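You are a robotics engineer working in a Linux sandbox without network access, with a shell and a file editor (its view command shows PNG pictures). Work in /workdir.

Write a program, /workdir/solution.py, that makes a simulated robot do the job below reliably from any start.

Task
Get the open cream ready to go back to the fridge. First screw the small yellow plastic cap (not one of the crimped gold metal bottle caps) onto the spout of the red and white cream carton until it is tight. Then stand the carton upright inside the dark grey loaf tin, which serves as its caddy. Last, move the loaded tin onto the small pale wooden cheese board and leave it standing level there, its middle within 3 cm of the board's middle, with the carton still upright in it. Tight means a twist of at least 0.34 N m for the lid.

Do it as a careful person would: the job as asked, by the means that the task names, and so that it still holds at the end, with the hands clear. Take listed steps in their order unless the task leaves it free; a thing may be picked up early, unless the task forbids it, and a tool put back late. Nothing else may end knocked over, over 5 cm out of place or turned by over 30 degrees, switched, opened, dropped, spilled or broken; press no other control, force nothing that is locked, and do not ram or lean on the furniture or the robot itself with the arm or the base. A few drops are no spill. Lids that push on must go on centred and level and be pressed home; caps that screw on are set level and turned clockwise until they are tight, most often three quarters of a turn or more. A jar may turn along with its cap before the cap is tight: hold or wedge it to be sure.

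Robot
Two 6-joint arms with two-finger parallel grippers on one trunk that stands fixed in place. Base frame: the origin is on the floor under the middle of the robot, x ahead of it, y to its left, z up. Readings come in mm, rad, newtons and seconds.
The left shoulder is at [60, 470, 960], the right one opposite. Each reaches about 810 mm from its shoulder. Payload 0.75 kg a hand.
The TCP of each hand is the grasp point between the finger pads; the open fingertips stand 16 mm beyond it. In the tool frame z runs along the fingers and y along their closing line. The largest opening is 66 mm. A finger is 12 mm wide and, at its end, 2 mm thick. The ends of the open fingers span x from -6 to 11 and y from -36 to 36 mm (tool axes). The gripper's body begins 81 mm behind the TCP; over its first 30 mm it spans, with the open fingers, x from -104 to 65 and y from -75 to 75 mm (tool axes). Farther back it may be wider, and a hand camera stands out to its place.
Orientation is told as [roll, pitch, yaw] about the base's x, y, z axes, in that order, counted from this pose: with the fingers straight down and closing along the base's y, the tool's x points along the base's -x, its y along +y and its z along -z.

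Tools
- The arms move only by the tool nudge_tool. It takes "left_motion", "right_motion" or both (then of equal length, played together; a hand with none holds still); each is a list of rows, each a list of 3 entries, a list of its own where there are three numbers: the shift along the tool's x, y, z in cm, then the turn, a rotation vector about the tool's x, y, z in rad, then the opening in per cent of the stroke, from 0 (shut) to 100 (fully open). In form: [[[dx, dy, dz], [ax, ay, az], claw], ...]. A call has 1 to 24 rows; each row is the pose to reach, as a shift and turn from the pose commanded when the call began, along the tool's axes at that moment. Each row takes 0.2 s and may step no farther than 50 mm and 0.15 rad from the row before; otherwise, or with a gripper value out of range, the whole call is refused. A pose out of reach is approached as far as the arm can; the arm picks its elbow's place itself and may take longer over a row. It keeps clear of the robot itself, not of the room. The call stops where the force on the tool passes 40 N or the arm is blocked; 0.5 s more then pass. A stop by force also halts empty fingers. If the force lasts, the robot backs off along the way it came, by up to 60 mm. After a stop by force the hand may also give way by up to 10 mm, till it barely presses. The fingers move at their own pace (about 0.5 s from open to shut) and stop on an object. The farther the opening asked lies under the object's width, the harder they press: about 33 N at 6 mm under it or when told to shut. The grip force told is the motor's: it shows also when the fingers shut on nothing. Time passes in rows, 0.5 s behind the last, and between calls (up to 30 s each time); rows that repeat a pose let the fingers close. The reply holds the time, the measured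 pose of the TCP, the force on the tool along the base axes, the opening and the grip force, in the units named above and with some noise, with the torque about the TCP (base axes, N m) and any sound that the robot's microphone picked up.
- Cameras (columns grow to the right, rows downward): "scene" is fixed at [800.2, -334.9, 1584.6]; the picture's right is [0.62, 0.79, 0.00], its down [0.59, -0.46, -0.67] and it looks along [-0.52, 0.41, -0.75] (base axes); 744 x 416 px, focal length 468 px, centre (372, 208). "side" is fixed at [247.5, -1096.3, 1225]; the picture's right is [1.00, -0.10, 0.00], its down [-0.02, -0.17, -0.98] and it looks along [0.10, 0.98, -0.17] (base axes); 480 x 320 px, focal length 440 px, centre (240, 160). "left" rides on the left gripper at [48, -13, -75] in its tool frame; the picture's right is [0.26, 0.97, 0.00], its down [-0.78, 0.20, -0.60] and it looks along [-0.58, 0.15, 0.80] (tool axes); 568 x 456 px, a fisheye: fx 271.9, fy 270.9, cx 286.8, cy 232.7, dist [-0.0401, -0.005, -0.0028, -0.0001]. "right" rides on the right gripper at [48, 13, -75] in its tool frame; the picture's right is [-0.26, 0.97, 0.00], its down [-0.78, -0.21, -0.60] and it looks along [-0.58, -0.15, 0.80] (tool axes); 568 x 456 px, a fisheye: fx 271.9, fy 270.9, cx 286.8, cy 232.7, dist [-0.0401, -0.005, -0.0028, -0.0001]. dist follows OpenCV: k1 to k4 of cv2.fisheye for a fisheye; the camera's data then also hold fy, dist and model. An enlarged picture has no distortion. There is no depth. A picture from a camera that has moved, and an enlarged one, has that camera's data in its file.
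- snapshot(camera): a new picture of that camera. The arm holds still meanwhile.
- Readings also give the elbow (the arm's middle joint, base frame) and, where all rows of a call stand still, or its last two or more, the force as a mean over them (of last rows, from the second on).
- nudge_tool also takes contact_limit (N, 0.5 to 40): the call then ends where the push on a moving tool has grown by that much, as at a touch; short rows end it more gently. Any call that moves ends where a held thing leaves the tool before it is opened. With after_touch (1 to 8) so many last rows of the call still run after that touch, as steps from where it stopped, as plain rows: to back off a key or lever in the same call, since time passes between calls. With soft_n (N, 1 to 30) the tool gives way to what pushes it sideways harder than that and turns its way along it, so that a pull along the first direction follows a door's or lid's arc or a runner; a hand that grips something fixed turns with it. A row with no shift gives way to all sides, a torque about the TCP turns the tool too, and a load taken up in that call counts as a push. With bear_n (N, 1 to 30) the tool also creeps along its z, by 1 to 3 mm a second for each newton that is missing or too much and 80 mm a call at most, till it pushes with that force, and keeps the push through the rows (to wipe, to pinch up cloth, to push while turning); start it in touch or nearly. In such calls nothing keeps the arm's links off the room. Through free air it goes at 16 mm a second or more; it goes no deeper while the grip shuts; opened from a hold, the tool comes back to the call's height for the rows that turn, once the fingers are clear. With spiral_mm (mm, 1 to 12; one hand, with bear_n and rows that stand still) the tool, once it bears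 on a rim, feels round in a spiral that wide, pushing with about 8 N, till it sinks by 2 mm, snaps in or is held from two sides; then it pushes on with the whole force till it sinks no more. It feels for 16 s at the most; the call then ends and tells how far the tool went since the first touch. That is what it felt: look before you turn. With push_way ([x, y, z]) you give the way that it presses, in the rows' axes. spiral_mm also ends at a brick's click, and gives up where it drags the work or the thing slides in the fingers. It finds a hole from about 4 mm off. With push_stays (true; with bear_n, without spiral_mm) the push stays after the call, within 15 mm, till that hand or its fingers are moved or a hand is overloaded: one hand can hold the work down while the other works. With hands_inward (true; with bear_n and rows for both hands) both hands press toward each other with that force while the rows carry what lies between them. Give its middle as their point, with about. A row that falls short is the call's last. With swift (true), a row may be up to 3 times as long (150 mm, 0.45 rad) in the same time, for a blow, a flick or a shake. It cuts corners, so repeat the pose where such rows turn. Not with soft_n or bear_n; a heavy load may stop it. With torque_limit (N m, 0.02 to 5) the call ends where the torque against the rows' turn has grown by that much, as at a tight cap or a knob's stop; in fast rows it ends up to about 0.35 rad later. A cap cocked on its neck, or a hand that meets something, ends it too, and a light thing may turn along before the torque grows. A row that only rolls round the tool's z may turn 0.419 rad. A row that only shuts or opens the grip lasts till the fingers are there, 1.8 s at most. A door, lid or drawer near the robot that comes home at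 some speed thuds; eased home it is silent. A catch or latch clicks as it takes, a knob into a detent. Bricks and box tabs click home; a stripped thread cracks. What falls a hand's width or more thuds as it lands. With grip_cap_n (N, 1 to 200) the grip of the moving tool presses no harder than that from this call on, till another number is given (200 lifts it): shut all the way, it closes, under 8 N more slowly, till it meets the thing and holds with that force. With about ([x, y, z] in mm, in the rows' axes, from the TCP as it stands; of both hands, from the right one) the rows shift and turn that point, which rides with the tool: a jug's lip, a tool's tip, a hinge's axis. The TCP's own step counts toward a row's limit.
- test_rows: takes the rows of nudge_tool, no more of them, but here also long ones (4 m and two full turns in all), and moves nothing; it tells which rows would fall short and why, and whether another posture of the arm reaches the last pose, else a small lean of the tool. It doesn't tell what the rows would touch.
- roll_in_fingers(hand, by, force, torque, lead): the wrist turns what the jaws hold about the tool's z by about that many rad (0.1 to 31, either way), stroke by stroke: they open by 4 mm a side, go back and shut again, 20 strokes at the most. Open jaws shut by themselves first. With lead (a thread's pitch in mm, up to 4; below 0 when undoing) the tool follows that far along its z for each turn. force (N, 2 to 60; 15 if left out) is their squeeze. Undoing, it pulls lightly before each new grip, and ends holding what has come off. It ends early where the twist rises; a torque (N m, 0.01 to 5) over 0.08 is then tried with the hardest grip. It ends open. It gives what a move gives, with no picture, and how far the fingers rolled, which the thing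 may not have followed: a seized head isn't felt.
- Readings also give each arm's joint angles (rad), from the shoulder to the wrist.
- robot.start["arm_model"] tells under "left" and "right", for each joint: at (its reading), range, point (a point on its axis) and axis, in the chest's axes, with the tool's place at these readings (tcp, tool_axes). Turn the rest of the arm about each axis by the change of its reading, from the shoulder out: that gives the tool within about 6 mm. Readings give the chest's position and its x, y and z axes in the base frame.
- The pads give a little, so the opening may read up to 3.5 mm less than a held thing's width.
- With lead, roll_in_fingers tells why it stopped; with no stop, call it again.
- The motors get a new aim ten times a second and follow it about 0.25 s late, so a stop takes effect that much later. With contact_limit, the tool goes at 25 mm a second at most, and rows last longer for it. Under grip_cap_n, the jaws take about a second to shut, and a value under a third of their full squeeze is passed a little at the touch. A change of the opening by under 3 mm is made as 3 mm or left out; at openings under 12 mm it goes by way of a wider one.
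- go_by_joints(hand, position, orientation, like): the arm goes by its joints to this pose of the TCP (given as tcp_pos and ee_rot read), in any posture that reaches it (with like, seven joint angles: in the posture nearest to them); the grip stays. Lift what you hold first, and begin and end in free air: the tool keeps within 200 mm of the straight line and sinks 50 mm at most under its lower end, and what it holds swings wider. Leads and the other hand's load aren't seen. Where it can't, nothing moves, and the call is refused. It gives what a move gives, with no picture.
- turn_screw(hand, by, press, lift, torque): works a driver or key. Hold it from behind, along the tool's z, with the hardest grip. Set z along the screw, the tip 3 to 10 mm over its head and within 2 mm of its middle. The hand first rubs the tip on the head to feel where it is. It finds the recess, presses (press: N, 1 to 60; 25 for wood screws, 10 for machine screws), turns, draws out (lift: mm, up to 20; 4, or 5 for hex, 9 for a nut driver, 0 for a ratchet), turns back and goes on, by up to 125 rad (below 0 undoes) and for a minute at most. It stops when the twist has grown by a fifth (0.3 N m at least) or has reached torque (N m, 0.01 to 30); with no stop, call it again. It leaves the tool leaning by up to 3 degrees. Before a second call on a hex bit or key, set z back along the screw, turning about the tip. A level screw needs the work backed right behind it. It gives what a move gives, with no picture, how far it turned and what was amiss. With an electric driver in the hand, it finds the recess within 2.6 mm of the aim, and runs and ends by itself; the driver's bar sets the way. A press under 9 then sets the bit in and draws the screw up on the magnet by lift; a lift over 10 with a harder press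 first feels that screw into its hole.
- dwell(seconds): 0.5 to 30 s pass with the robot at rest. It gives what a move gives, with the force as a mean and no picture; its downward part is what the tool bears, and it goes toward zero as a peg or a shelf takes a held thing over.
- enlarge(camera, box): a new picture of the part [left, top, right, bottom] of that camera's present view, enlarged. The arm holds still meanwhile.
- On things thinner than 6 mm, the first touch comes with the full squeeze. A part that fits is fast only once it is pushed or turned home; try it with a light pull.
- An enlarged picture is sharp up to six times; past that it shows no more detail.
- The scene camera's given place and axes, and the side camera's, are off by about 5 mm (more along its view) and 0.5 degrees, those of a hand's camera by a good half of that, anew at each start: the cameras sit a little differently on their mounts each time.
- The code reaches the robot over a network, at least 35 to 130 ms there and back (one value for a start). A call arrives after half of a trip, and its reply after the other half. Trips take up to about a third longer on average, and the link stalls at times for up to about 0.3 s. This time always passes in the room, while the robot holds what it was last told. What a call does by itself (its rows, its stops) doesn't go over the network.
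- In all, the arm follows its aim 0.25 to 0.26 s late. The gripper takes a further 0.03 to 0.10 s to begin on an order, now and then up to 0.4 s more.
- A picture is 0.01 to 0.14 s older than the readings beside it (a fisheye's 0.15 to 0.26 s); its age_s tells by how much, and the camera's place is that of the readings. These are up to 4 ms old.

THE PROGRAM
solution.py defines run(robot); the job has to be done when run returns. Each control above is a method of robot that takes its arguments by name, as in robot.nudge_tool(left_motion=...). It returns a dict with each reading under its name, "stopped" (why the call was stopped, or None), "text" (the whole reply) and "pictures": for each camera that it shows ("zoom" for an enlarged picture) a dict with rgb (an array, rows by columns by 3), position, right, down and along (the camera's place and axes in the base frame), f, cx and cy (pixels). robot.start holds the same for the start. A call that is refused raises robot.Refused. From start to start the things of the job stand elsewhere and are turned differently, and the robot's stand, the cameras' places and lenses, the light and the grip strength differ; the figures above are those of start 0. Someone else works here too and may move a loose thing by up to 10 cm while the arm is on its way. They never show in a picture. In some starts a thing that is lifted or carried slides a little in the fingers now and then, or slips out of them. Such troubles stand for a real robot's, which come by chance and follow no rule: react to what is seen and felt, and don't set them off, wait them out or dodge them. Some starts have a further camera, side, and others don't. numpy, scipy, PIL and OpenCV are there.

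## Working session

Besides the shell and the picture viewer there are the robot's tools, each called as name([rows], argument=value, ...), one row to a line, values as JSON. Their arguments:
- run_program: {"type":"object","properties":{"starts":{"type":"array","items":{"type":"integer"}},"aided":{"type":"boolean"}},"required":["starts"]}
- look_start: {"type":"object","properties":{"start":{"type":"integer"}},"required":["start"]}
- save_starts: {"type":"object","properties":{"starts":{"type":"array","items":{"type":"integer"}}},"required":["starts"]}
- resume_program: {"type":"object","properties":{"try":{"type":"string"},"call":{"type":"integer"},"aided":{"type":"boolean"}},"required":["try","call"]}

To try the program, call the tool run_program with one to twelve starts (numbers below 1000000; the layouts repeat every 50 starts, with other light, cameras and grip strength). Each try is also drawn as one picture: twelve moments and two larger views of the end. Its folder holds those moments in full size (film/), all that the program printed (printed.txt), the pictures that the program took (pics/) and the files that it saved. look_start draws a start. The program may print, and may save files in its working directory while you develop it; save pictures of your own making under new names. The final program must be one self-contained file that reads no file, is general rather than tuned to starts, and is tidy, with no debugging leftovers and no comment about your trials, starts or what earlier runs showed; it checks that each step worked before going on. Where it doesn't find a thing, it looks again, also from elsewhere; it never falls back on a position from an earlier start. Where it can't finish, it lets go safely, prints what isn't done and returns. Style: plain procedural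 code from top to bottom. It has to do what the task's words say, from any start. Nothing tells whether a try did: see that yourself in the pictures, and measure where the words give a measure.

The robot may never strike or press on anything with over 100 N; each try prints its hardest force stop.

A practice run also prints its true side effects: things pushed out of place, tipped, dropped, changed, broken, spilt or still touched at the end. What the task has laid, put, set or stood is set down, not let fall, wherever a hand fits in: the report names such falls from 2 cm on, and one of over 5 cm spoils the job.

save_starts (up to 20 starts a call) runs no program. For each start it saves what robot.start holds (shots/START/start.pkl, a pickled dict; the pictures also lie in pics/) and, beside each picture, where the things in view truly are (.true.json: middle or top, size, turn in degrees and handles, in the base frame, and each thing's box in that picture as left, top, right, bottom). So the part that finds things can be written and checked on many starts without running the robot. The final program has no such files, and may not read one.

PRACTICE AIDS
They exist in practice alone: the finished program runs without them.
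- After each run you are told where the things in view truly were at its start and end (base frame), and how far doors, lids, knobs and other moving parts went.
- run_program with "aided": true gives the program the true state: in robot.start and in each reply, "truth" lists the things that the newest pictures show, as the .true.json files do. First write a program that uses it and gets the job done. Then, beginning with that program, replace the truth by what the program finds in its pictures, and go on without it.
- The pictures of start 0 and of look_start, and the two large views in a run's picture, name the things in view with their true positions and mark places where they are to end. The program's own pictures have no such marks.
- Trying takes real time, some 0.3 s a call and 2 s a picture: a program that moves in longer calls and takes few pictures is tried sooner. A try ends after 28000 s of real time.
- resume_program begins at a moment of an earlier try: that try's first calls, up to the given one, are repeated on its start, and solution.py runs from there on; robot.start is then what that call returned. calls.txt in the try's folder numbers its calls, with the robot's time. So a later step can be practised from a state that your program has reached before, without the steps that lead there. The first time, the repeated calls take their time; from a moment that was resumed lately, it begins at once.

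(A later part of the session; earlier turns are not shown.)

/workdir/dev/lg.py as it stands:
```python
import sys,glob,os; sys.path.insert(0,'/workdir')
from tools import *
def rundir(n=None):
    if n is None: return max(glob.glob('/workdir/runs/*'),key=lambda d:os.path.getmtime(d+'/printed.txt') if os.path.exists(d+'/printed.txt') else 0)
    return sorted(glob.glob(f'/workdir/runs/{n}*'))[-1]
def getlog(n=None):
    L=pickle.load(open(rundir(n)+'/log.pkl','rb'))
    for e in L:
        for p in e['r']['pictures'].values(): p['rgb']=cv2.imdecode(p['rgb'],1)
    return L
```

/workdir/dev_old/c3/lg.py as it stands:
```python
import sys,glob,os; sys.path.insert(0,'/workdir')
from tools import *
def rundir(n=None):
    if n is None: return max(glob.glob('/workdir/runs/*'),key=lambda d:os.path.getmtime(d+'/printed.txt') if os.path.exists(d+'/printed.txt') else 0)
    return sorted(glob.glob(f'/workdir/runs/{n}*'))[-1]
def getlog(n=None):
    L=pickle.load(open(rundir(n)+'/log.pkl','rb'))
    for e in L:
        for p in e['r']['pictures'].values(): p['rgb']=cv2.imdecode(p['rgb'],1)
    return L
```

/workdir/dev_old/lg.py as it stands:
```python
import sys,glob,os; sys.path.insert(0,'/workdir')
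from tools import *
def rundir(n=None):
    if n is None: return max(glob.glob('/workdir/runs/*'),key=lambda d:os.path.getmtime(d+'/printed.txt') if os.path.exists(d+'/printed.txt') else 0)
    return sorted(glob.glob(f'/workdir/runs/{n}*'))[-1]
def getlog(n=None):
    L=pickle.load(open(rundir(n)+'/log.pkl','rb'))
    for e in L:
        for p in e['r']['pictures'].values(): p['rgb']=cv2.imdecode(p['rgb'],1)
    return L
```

View /workdir/runs/019_start12/film.png

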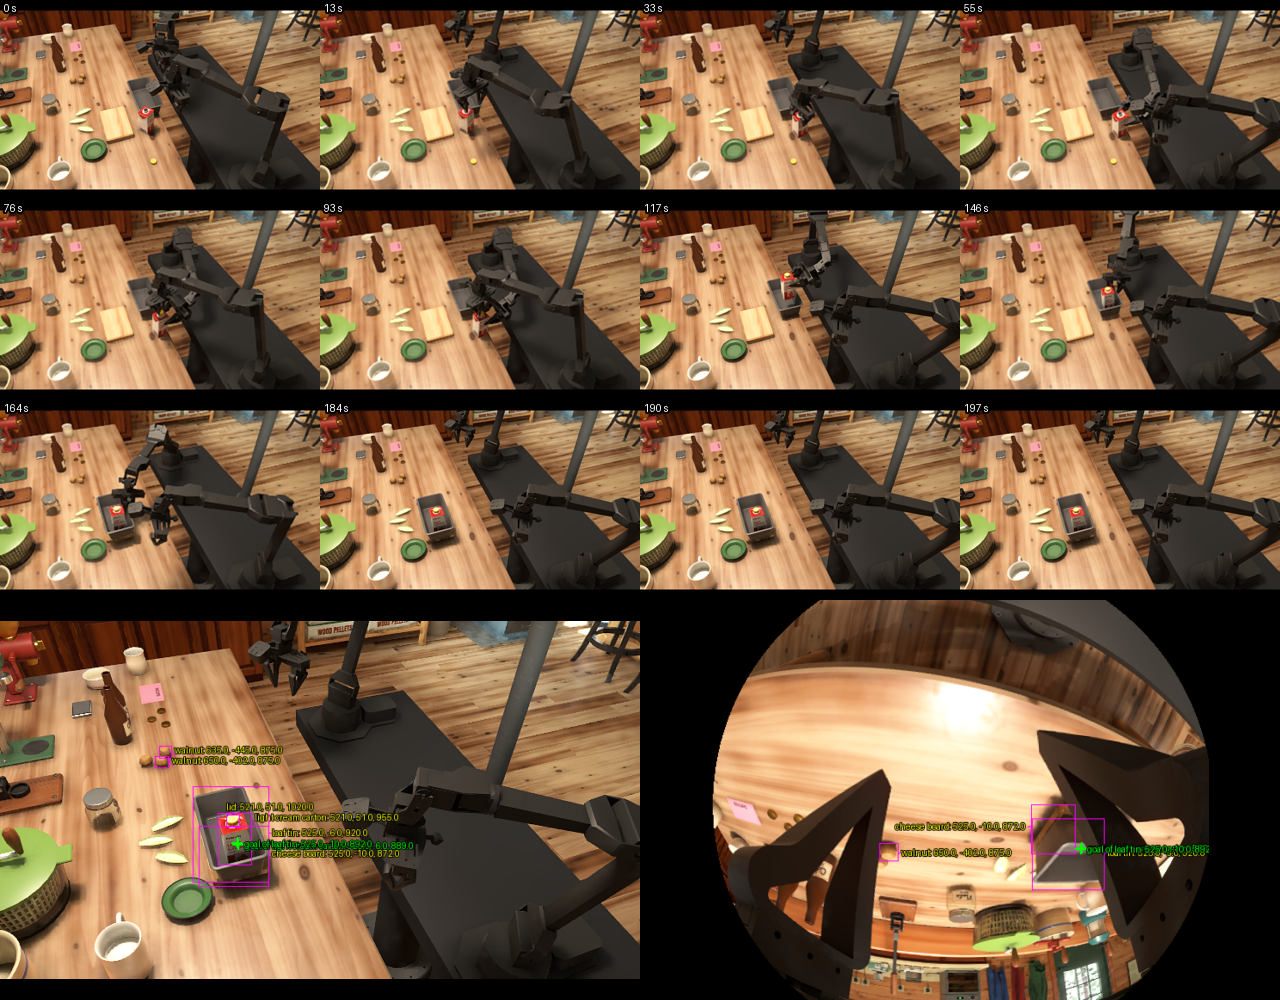

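```bash
cd /workdir; tail -n +24 runs/019_start12/trace.txt | cut -c1-200
```

```text
[33 #19]    TRUE carton [340, 107, 927] y-165 t0
[34 #20] let go l p [336.4 105.3 950.7] F [ 4.3 -4.8  2. ] M [0.29, 0.27, 0.02] o 66.10 g 0.00 q5 114.99 
[34 #20]    TRUE carton [340, 106, 926] y-165 t0
[36 #21] as it is 1.50
[49 #25]   seen right carton [341.6 106. ] 16 q0.53 e[ 1.6 -0. ] cap [420.3 251.1] -0 q0.60 e[0.3 1.1] tin [ 347.1 -125.1] 90 q0.45 e[ 0.1 -2.1]
[52 #27]   seen right carton [341.9 105.6] 15 q0.52 e[ 1.9 -0.4] cap [420.2 251.4] -0 q0.63 e[0.2 1.4] board [523.8  -9.9] 91 q0.54 e[-1.2  0.1]
[55 #28] close on carton miss [-0.   1.   0.6]
[56 #29] gripped r p [323.6 101.4 950.1] F [ 2.2 -1.1  1. ] M [0.1, -0.02, 0.28] o 53.60 g 15.60 q5 -76.96 
[56 #29]    TRUE carton [339, 107, 927] y-165 t1
[56 #30]   load carton 0.50 moved [ 0.7 -0.4  0.8] [ 0.9  0.4 -0.8] tilt [-0.5  0.2]
[59 #32]   seen left cap [419.7 250.7] -0 q0.65 e[-0.3  0.7]
[61 #34]   seen left cap [419.6 250.6] -0 q0.71 e[-0.4  0.6]
[64 #35] close on cap miss [ 0.5  0.3 -0. ]
[65 #36] gripped l p [421.4 248.6 877.2] F [-2.8  0.5 -0.1] M [0.22, 0.22, -0.04] o 26.20 g 32.80 q5 2.60 
[65 #36]    TRUE cap [420, 250, 866] y90 t0
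[72 #39]   load cap 0.62 moved [ 0.1 -0.3  1. ] [0. 0. 0.] tilt [-0.2 -0.1]
[72 #39]   seen left carton [338.5 109.7] 19 q0.55 e[-0.5  2.7]
[72 #39] held cap [ 2.1 -0.3 18. ]
[72 #39]    TRUE cap [334, 124, 1025] y-126 t1 carton [339, 107, 927] y-166 t1
[76 #41] hover [ 337.3  111.5 1010.2] l p [ 337.4  111.2 1013. ] F [-1.7  1.   2.9] M [-0.39, -0.23, -0.03] o 26.20 g 33.10 q5 -163.55 
[76 #41]    TRUE cap [338, 109, 1000] y-125 t1 carton [339, 107, 927] y-166 t1
[79 #43] sunk 3.5 l p [ 338.5  109.9 1006.8] F [-3.3  2.6 10.3] M [-0.35, 0.03, 0.06] o 26.20 g 33.10 q5 -163.41 
[79 #43]    TRUE cap [339, 107, 994] y-125 t0 carton [339, 107, 927] y-166 t0
[81 #45] cap height 127.50 1.05 20
[81 #45]    TRUE cap [338, 108, 994] y-171 t1 carton [339, 107, 927] y-166 t1
[83 #46]    turn -101.80 0.12 [ 339.6  110.3 1006. ] [322.7 100.9 950.4]
[84 #47]    turn -86.30 0.10 [ 339.5  110.2 1006. ] [322.4 101.  950.6]
[86 #48]    turn -70.11 0.10 [ 339.4  110.  1005.9] [322.  101.2 950.7]
[87 #49]    turn -54.00 0.09 [ 339.6  109.3 1006.1] [321.9 101.3 950.7]
[88 #50]    turn -37.92 0.09 [ 339.3  108.9 1006. ] [321.8 101.5 950.8]
[90 #51]    turn -21.97 0.13 [ 338.7  108.7 1005.7] [321.7 101.8 950.7]
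[91 #52]    turn -6.37 0.08 [ 338.3  108.4 1005.6] [321.6 101.9 950.7]
[93 #53]    turn 9.69 0.08 [ 338.2  107.9 1005.2] [321.7 102.  950.7]
[94 #54]    turn 25.64 0.09 [ 338.   107.6 1005. ] [321.8 101.9 950.7]
[96 #55]    turn 41.81 0.07 [ 337.3  107.5 1004.7] [321.9 101.9 950.6]
[97 #56]    turn 57.71 0.08 [ 337.1  107.5 1004.5] [322.1 101.9 950.6]
[98 #57]    turn 73.64 0.07 [ 336.8  107.9 1004.3] [322.1 101.8 950.6]
[100 #58]    turn 88.46 0.37 [ 336.6  108.1 1004. ] [322.3 101.6 950.6]
[101 #59]    turn 94.22 0.54 [ 336.6  108.2 1003.9] [322.3 101.6 950.6]
[101 #60] cap height 125.00 0.87 29
[101 #60]    TRUE cap [338, 109, 991] y-23 t1 carton [339, 108, 927] y-165 t1
[111 #64] lifted r p [320.5 100.8 953.2] F [ 1.3 -3.7 -5.4] M [0.14, 0.35, 0.33] o 53.20 g 15.10 q5 -79.61 
[111 #64]    TRUE carton [337, 107, 929] y-166 t1
[111 #65]   load carton 0.49 moved [-0.4 -0.3  0.9] [-0.6  0.2  0.4] tilt [0.1 1.2]
[111 #65]   seen right board [523.8 -10.1] 90 q0.63 e[-1.2 -0.1]
[116 #66] over r p [ 326.9  -72.1 1036.9] F [ 2.   9.  -3.9] M [0.0, 0.2, -0.01] o 53.20 g 14.80 q5 -71.04 
[116 #66]    TRUE cap [342, -70, 1077] y-38 t0 carton [342, -70, 1012] y179 t0 tin [347, -123, 895] y90 t0 board [525, -10, 872] y90 t0
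[116 #67]   load carton 0.48 moved [0.2 0.3 0.3] [-0.   0.2 -0.2] tilt [0.1 0.1]
[116 #68]   seen scene tin [ 346.5 -125.1] 90 q0.63 e[-0.5 -2.1]
[120 #69] low r p [327.5 -71.  969.3] F [0.4 1.6 4.2] M [-0.08, 0.03, -0.26] o 53.20 g 15.30 q5 -59.28 
[120 #69]    TRUE carton [342, -68, 944] y179 t0
[122 #70] down [327.1 -71.  954.8] goal [346.5 -70.1 864. ] r p [328.6 -69.4 955.1] F [0.3 6.3 0.3] M [-0.11, 0.06, -0.13] o 53.20 g 15.10 q5 -56.77 
[122 #70]    TRUE carton [343, -66, 931] y180 t0
[123 #71] let go r p [328.7 -69.5 955.1] F [ 0.7  9.1 -1.4] M [-0.14, -0.03, -0.33] o 66.10 g 0.10 q5 -56.31 
[123 #71]    TRUE carton [343, -66, 930] y180 t0
[126 #73]   seen right carton [347. -68.] 1 q0.46 e[ 4. -2.] tin [ 347.5 -125.2] 90 q0.79 e[ 0.5 -2.2] board [523.8 -10.3] 91 q0.48 e[-1.2 -0.3]
[126 #73] tin grasp right [-6.1 54.8 51.5] [ 58.    6.6 114.8 -10.9  42.6 154.3]
[140 #77]   seen right tin [ 347.8 -125.6] 90 q0.70 e[ 0.8 -2.6] carton [346.5 -67.2] 1 q0.50 e[ 3.5 -1.2]
[142 #79]   seen right tin [ 348.  -125.6] 90 q0.66 e[ 1.  -2.6] carton [346.3 -67.4] 1 q0.48 e[ 3.3 -1.4]
[146 #80] close on tin miss [-1.9  0.4  0.4]
[147 #81] gripped r p [ 292.6 -130.3  912.1] F [ 2.7  3.8 -0.2] M [-0.11, 0.32, 0.0] o 4.20 g 32.70 q5 154.23 
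[147 #81]    TRUE tin [347, -123, 896] y90 t1
[149 #82] lifted r p [ 289.8 -133.4  917.1] F [ -0.3  -1.5 -12.4] M [0.15, 0.17, 0.02] o 4.20 g 32.60 q5 153.83 
[149 #82]    TRUE tin [344, -127, 899] y90 t1 carton [341, -69, 933] y179 t1
[149 #83]   load tin 0.50 moved [ 0.7  0.7 -1.6] [-0.1  0.  -0.5] tilt [1.1 1.2]
[154 #84] over r p [467.9 -15.2 941.7] F [-13.5 -16.3 -11.4] M [0.14, 0.16, 0.07] o 4.20 g 33.10 q5 136.69 
[154 #84]    TRUE cap [519, 49, 1024] y-37 t1 carton [518, 48, 960] y-180 t1 tin [523, -9, 925] y91 t1 board [525, -10, 872] y90 t0
[154 #85]   load tin 0.39 moved [0. 0. 0.] [0. 0. 0.] tilt [1.  0.6]
[164 #92]   seen left board [523.9  -9.9] 91 q0.44 e[-1.1  0.1]
[168 #94] low r p [467.3 -12.7 940.8] F [ 2.9  3.2 -7.3] M [-0.13, 0.49, 0.05] o 4.20 g 33.20 q5 137.76 
[168 #94]    TRUE tin [522, -7, 925] y90 t1 carton [518, 51, 959] y180 t1
[170 #95] down [468.9 -14.9 935.6] goal [523.9  -9.9 885. ] r p [470.1 -12.  936.1] F [10.7 12.1  5.4] M [-0.59, 0.78, -0.04] o 4.20 g 33.10 q5 137.41 
[170 #95]    TRUE tin [525, -6, 921] y91 t1 carton [520, 51, 956] y-180 t1
[172 #96] let go r p [470.1 -12.  936.2] F [-5.5 -6.  -2.7] M [0.16, -0.26, 0.0] o 34.20 g 0.00 q5 137.54 
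[172 #96]    TRUE tin [525, -6, 920] y91 t0 carton [521, 51, 955] y-180 t0
[174 #98]   seen right carton [523.3  51.6] 1 q0.48 e[2.3 0.6] board [523.3 -10. ] 90 q0.42 e[-1.7  0. ]
[174 #98] TROUBLE the loaded tin is not seen on the board
[174 #98]    TRUE cap [521, 51, 1020] y-37 t0 carton [521, 51, 955] y-180 t0 tin [525, -6, 920] y91 t0 board [525, -10, 872] y90 t0
[187 #104]   seen right board [524.6 -10. ] 91 q0.66 e[-0.4  0. ] carton [522.6  52.1] 1 q0.44 e[1.6 1.1] tin [525.5  -7.3] 91 q0.65 e[ 0.5 -1.3]
[190 #106]   seen scene tin [526.6  -7.6] 91 q0.77 e[ 1.6 -1.6]
[190 #107]   seen scene carton [522.5  50.3] 1 q0.56 e[ 1.5 -0.7]
[194 #110]   seen right board [525.2 -10.1] 91 q0.68 e[ 0.2 -0.1] carton [522.8  51.2] 1 q0.44 e[1.8 0.2] tin [526.   -7.3] 91 q0.57 e[ 1.  -1.3]
[196 #112]   seen scene tin [526.5  -6.5] 91 q0.76 e[ 1.5 -0.5]
[196 #113]   seen scene carton [522.3  50.3] 1 q0.57 e[ 1.3 -0.7]
```

```bash
cd /workdir && python3 dev/ov.py 019_start12 67,83,85,86,98,101; ls -la --time-style=full-iso runs/019_start12 runs/019_start12/pics | head -30; python3 - <<'E'
import sys; sys.path.insert(0,'dev')
from lg import *
L=getlog('019'); print([(e['n'],e['kw']['camera']) for e in L if e['name']=='snapshot'])
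E
```

```text
runs/019_start12:
total 9296
drwxr-xr-x  4 agent agent    4096 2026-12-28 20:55:24.521969934 +0000 .
drwxr-xr-x 25 agent agent    4096 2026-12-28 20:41:15.338008070 +0000 ..
-rw-r--r--  1 agent agent    2356 1970-01-01 00:00:00.000000000 +0000 calls.txt
drwxr-xr-x  2 agent agent    4096 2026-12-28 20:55:24.505969934 +0000 film
-rw-r--r--  1 agent agent 1454091 1970-01-01 00:00:00.000000000 +0000 film.png
-rw-r--r--  1 agent agent 7949945 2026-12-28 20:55:03.873970861 +0000 log.pkl
drwxr-xr-x  2 agent agent    4096 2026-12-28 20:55:03.675764476 +0000 pics
-rw-r--r--  1 agent agent      54 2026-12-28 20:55:03.845970862 +0000 printed.txt
-rw-r--r--  1 agent agent   73194 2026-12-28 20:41:15.345384130 +0000 solution.py
-rw-r--r--  1 agent agent    9079 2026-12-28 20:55:03.879211555 +0000 trace.txt

runs/019_start12/pics:
total 15764
drwxr-xr-x 2 agent agent   4096 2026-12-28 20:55:03.675764476 +0000 .
drwxr-xr-x 4 agent agent   4096 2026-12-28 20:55:24.521969934 +0000 ..
-rw-r--r-- 1 agent agent    274 1970-01-01 00:00:00.000000000 +0000 000_left.json
-rw-r--r-- 1 agent agent 450887 1970-01-01 00:00:00.000000000 +0000 000_left.png
-rw-r--r-- 1 agent agent    275 1970-01-01 00:00:00.000000000 +0000 000_right.json
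-rw-r--r-- 1 agent agent 346601 1970-01-01 00:00:00.000000000 +0000 000_right.png
-rw-r--r-- 1 agent agent    196 1970-01-01 00:00:00.000000000 +0000 000_scene.json
-rw-r--r-- 1 agent agent 496871 1970-01-01 00:00:00.000000000 +0000 000_scene.png
-rw-r--r-- 1 agent agent    193 1970-01-01 00:00:00.000000000 +0000 000_side.json
-rw-r--r-- 1 agent agent 265657 1970-01-01 00:00:00.000000000 +0000 000_side.png
-rw-r--r-- 1 agent agent    196 1970-01-01 00:00:00.000000000 +0000 001_scene.json
-rw-r--r-- 1 agent agent 497167 1970-01-01 00:00:00.000000000 +0000 001_scene.png
-rw-r--r-- 1 agent agent    193 1970-01-01 00:00:00.000000000 +0000 002_side.json
-rw-r--r-- 1 agent agent 265518 1970-01-01 00:00:00.000000000 +0000 002_side.png
-rw-r--r-- 1 agent agent    274 1970-01-01 00:00:00.000000000 +0000 006_right.json
[(1, 'scene'), (2, 'side'), (5, 'right'), (8, 'left'), (10, 'left'), (12, 'left'), (16, 'left'), (25, 'right'), (27, 'right'), (30, 'right'), (32, 'left'), (34, 'left'), (39, 'left'), (45, 'right'), (60, 'right'), (65, 'right'), (67, 'right'), (68, 'scene'), (73, 'right'), (77, 'right'), (79, 'right'), (83, 'right'), (85, 'right'), (86, 'scene'), (88, 'left'), (90, 'left'), (92, 'left'), (98, 'right'), (102, 'scene'), (104, 'right'), (106, 'scene'), (107, 'scene'), (108, 'scene'), (110, 'right'), (112, 'scene'), (113, 'scene')]Traceback (most recent call last):
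  File "/workdir/dev/ov.py", line 36, in <module>
    ims=[cv2.resize(overlay(L,n,z),(int(568*z),)*2) for n in ns]; sheet(ims,cols,'a.jpg',ns)
                    ~~~~~~~^^^^^^^
  File "/workdir/dev/ov.py", line 29, in overlay
    if a['load']==name: pose=S.compose(S.hand_pose(h),a['held'])
                             ~~~~~~~~~^^^^^^^^^^^^^^^^^^^^^^^^^^
  File "/workdir/solution.py", line 63, in compose
    return outer[0] + outer[1] @ inner[0], outer[1] @ inner[1]
                                 ~~~~~^^^
KeyError: 0
```

View /workdir/v/a.jpg

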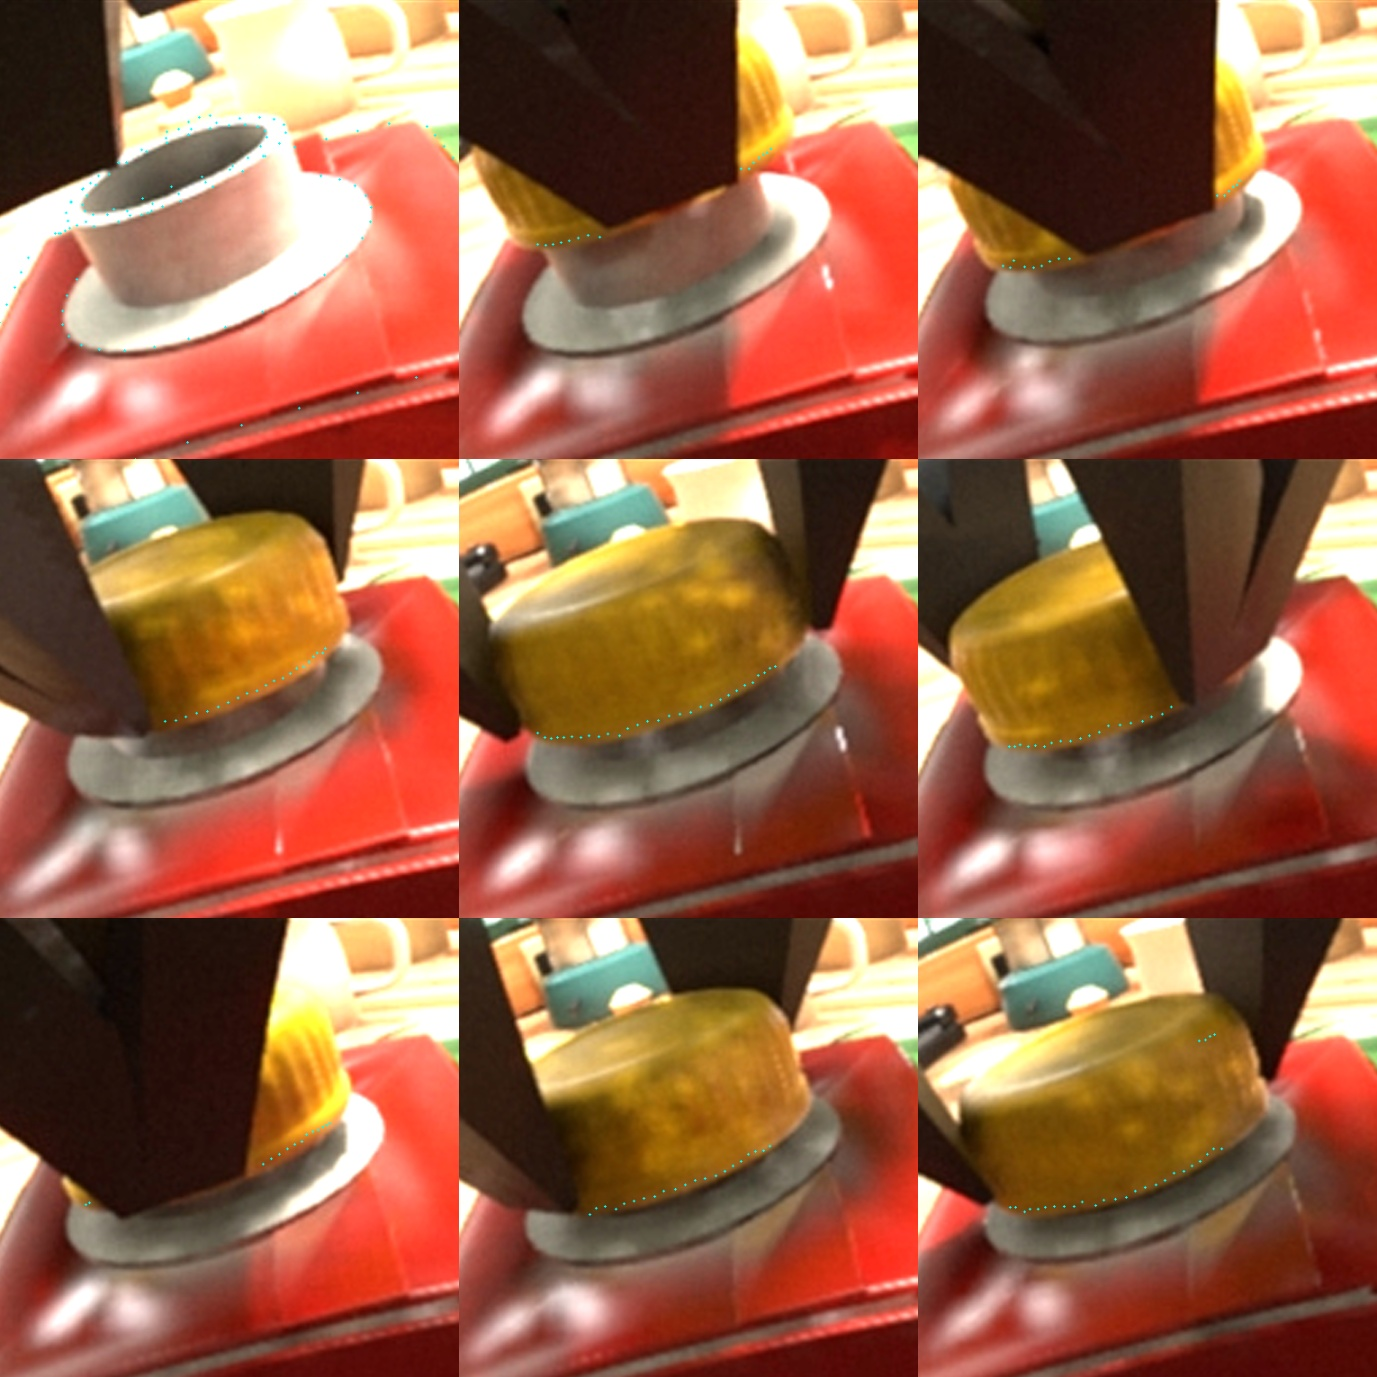

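```bash
cd /workdir && sed -i "s/if a\['load'\]==name: pose=S.compose(S.hand_pose(h),a\['held'\])/if name in a['held']: pose=S.compose(S.hand_pose(h),a['held'][name])/" dev/ov.py && python3 dev/ov.py 019_start12 67,83,85,86,98,102
```

```text
(no output)
```

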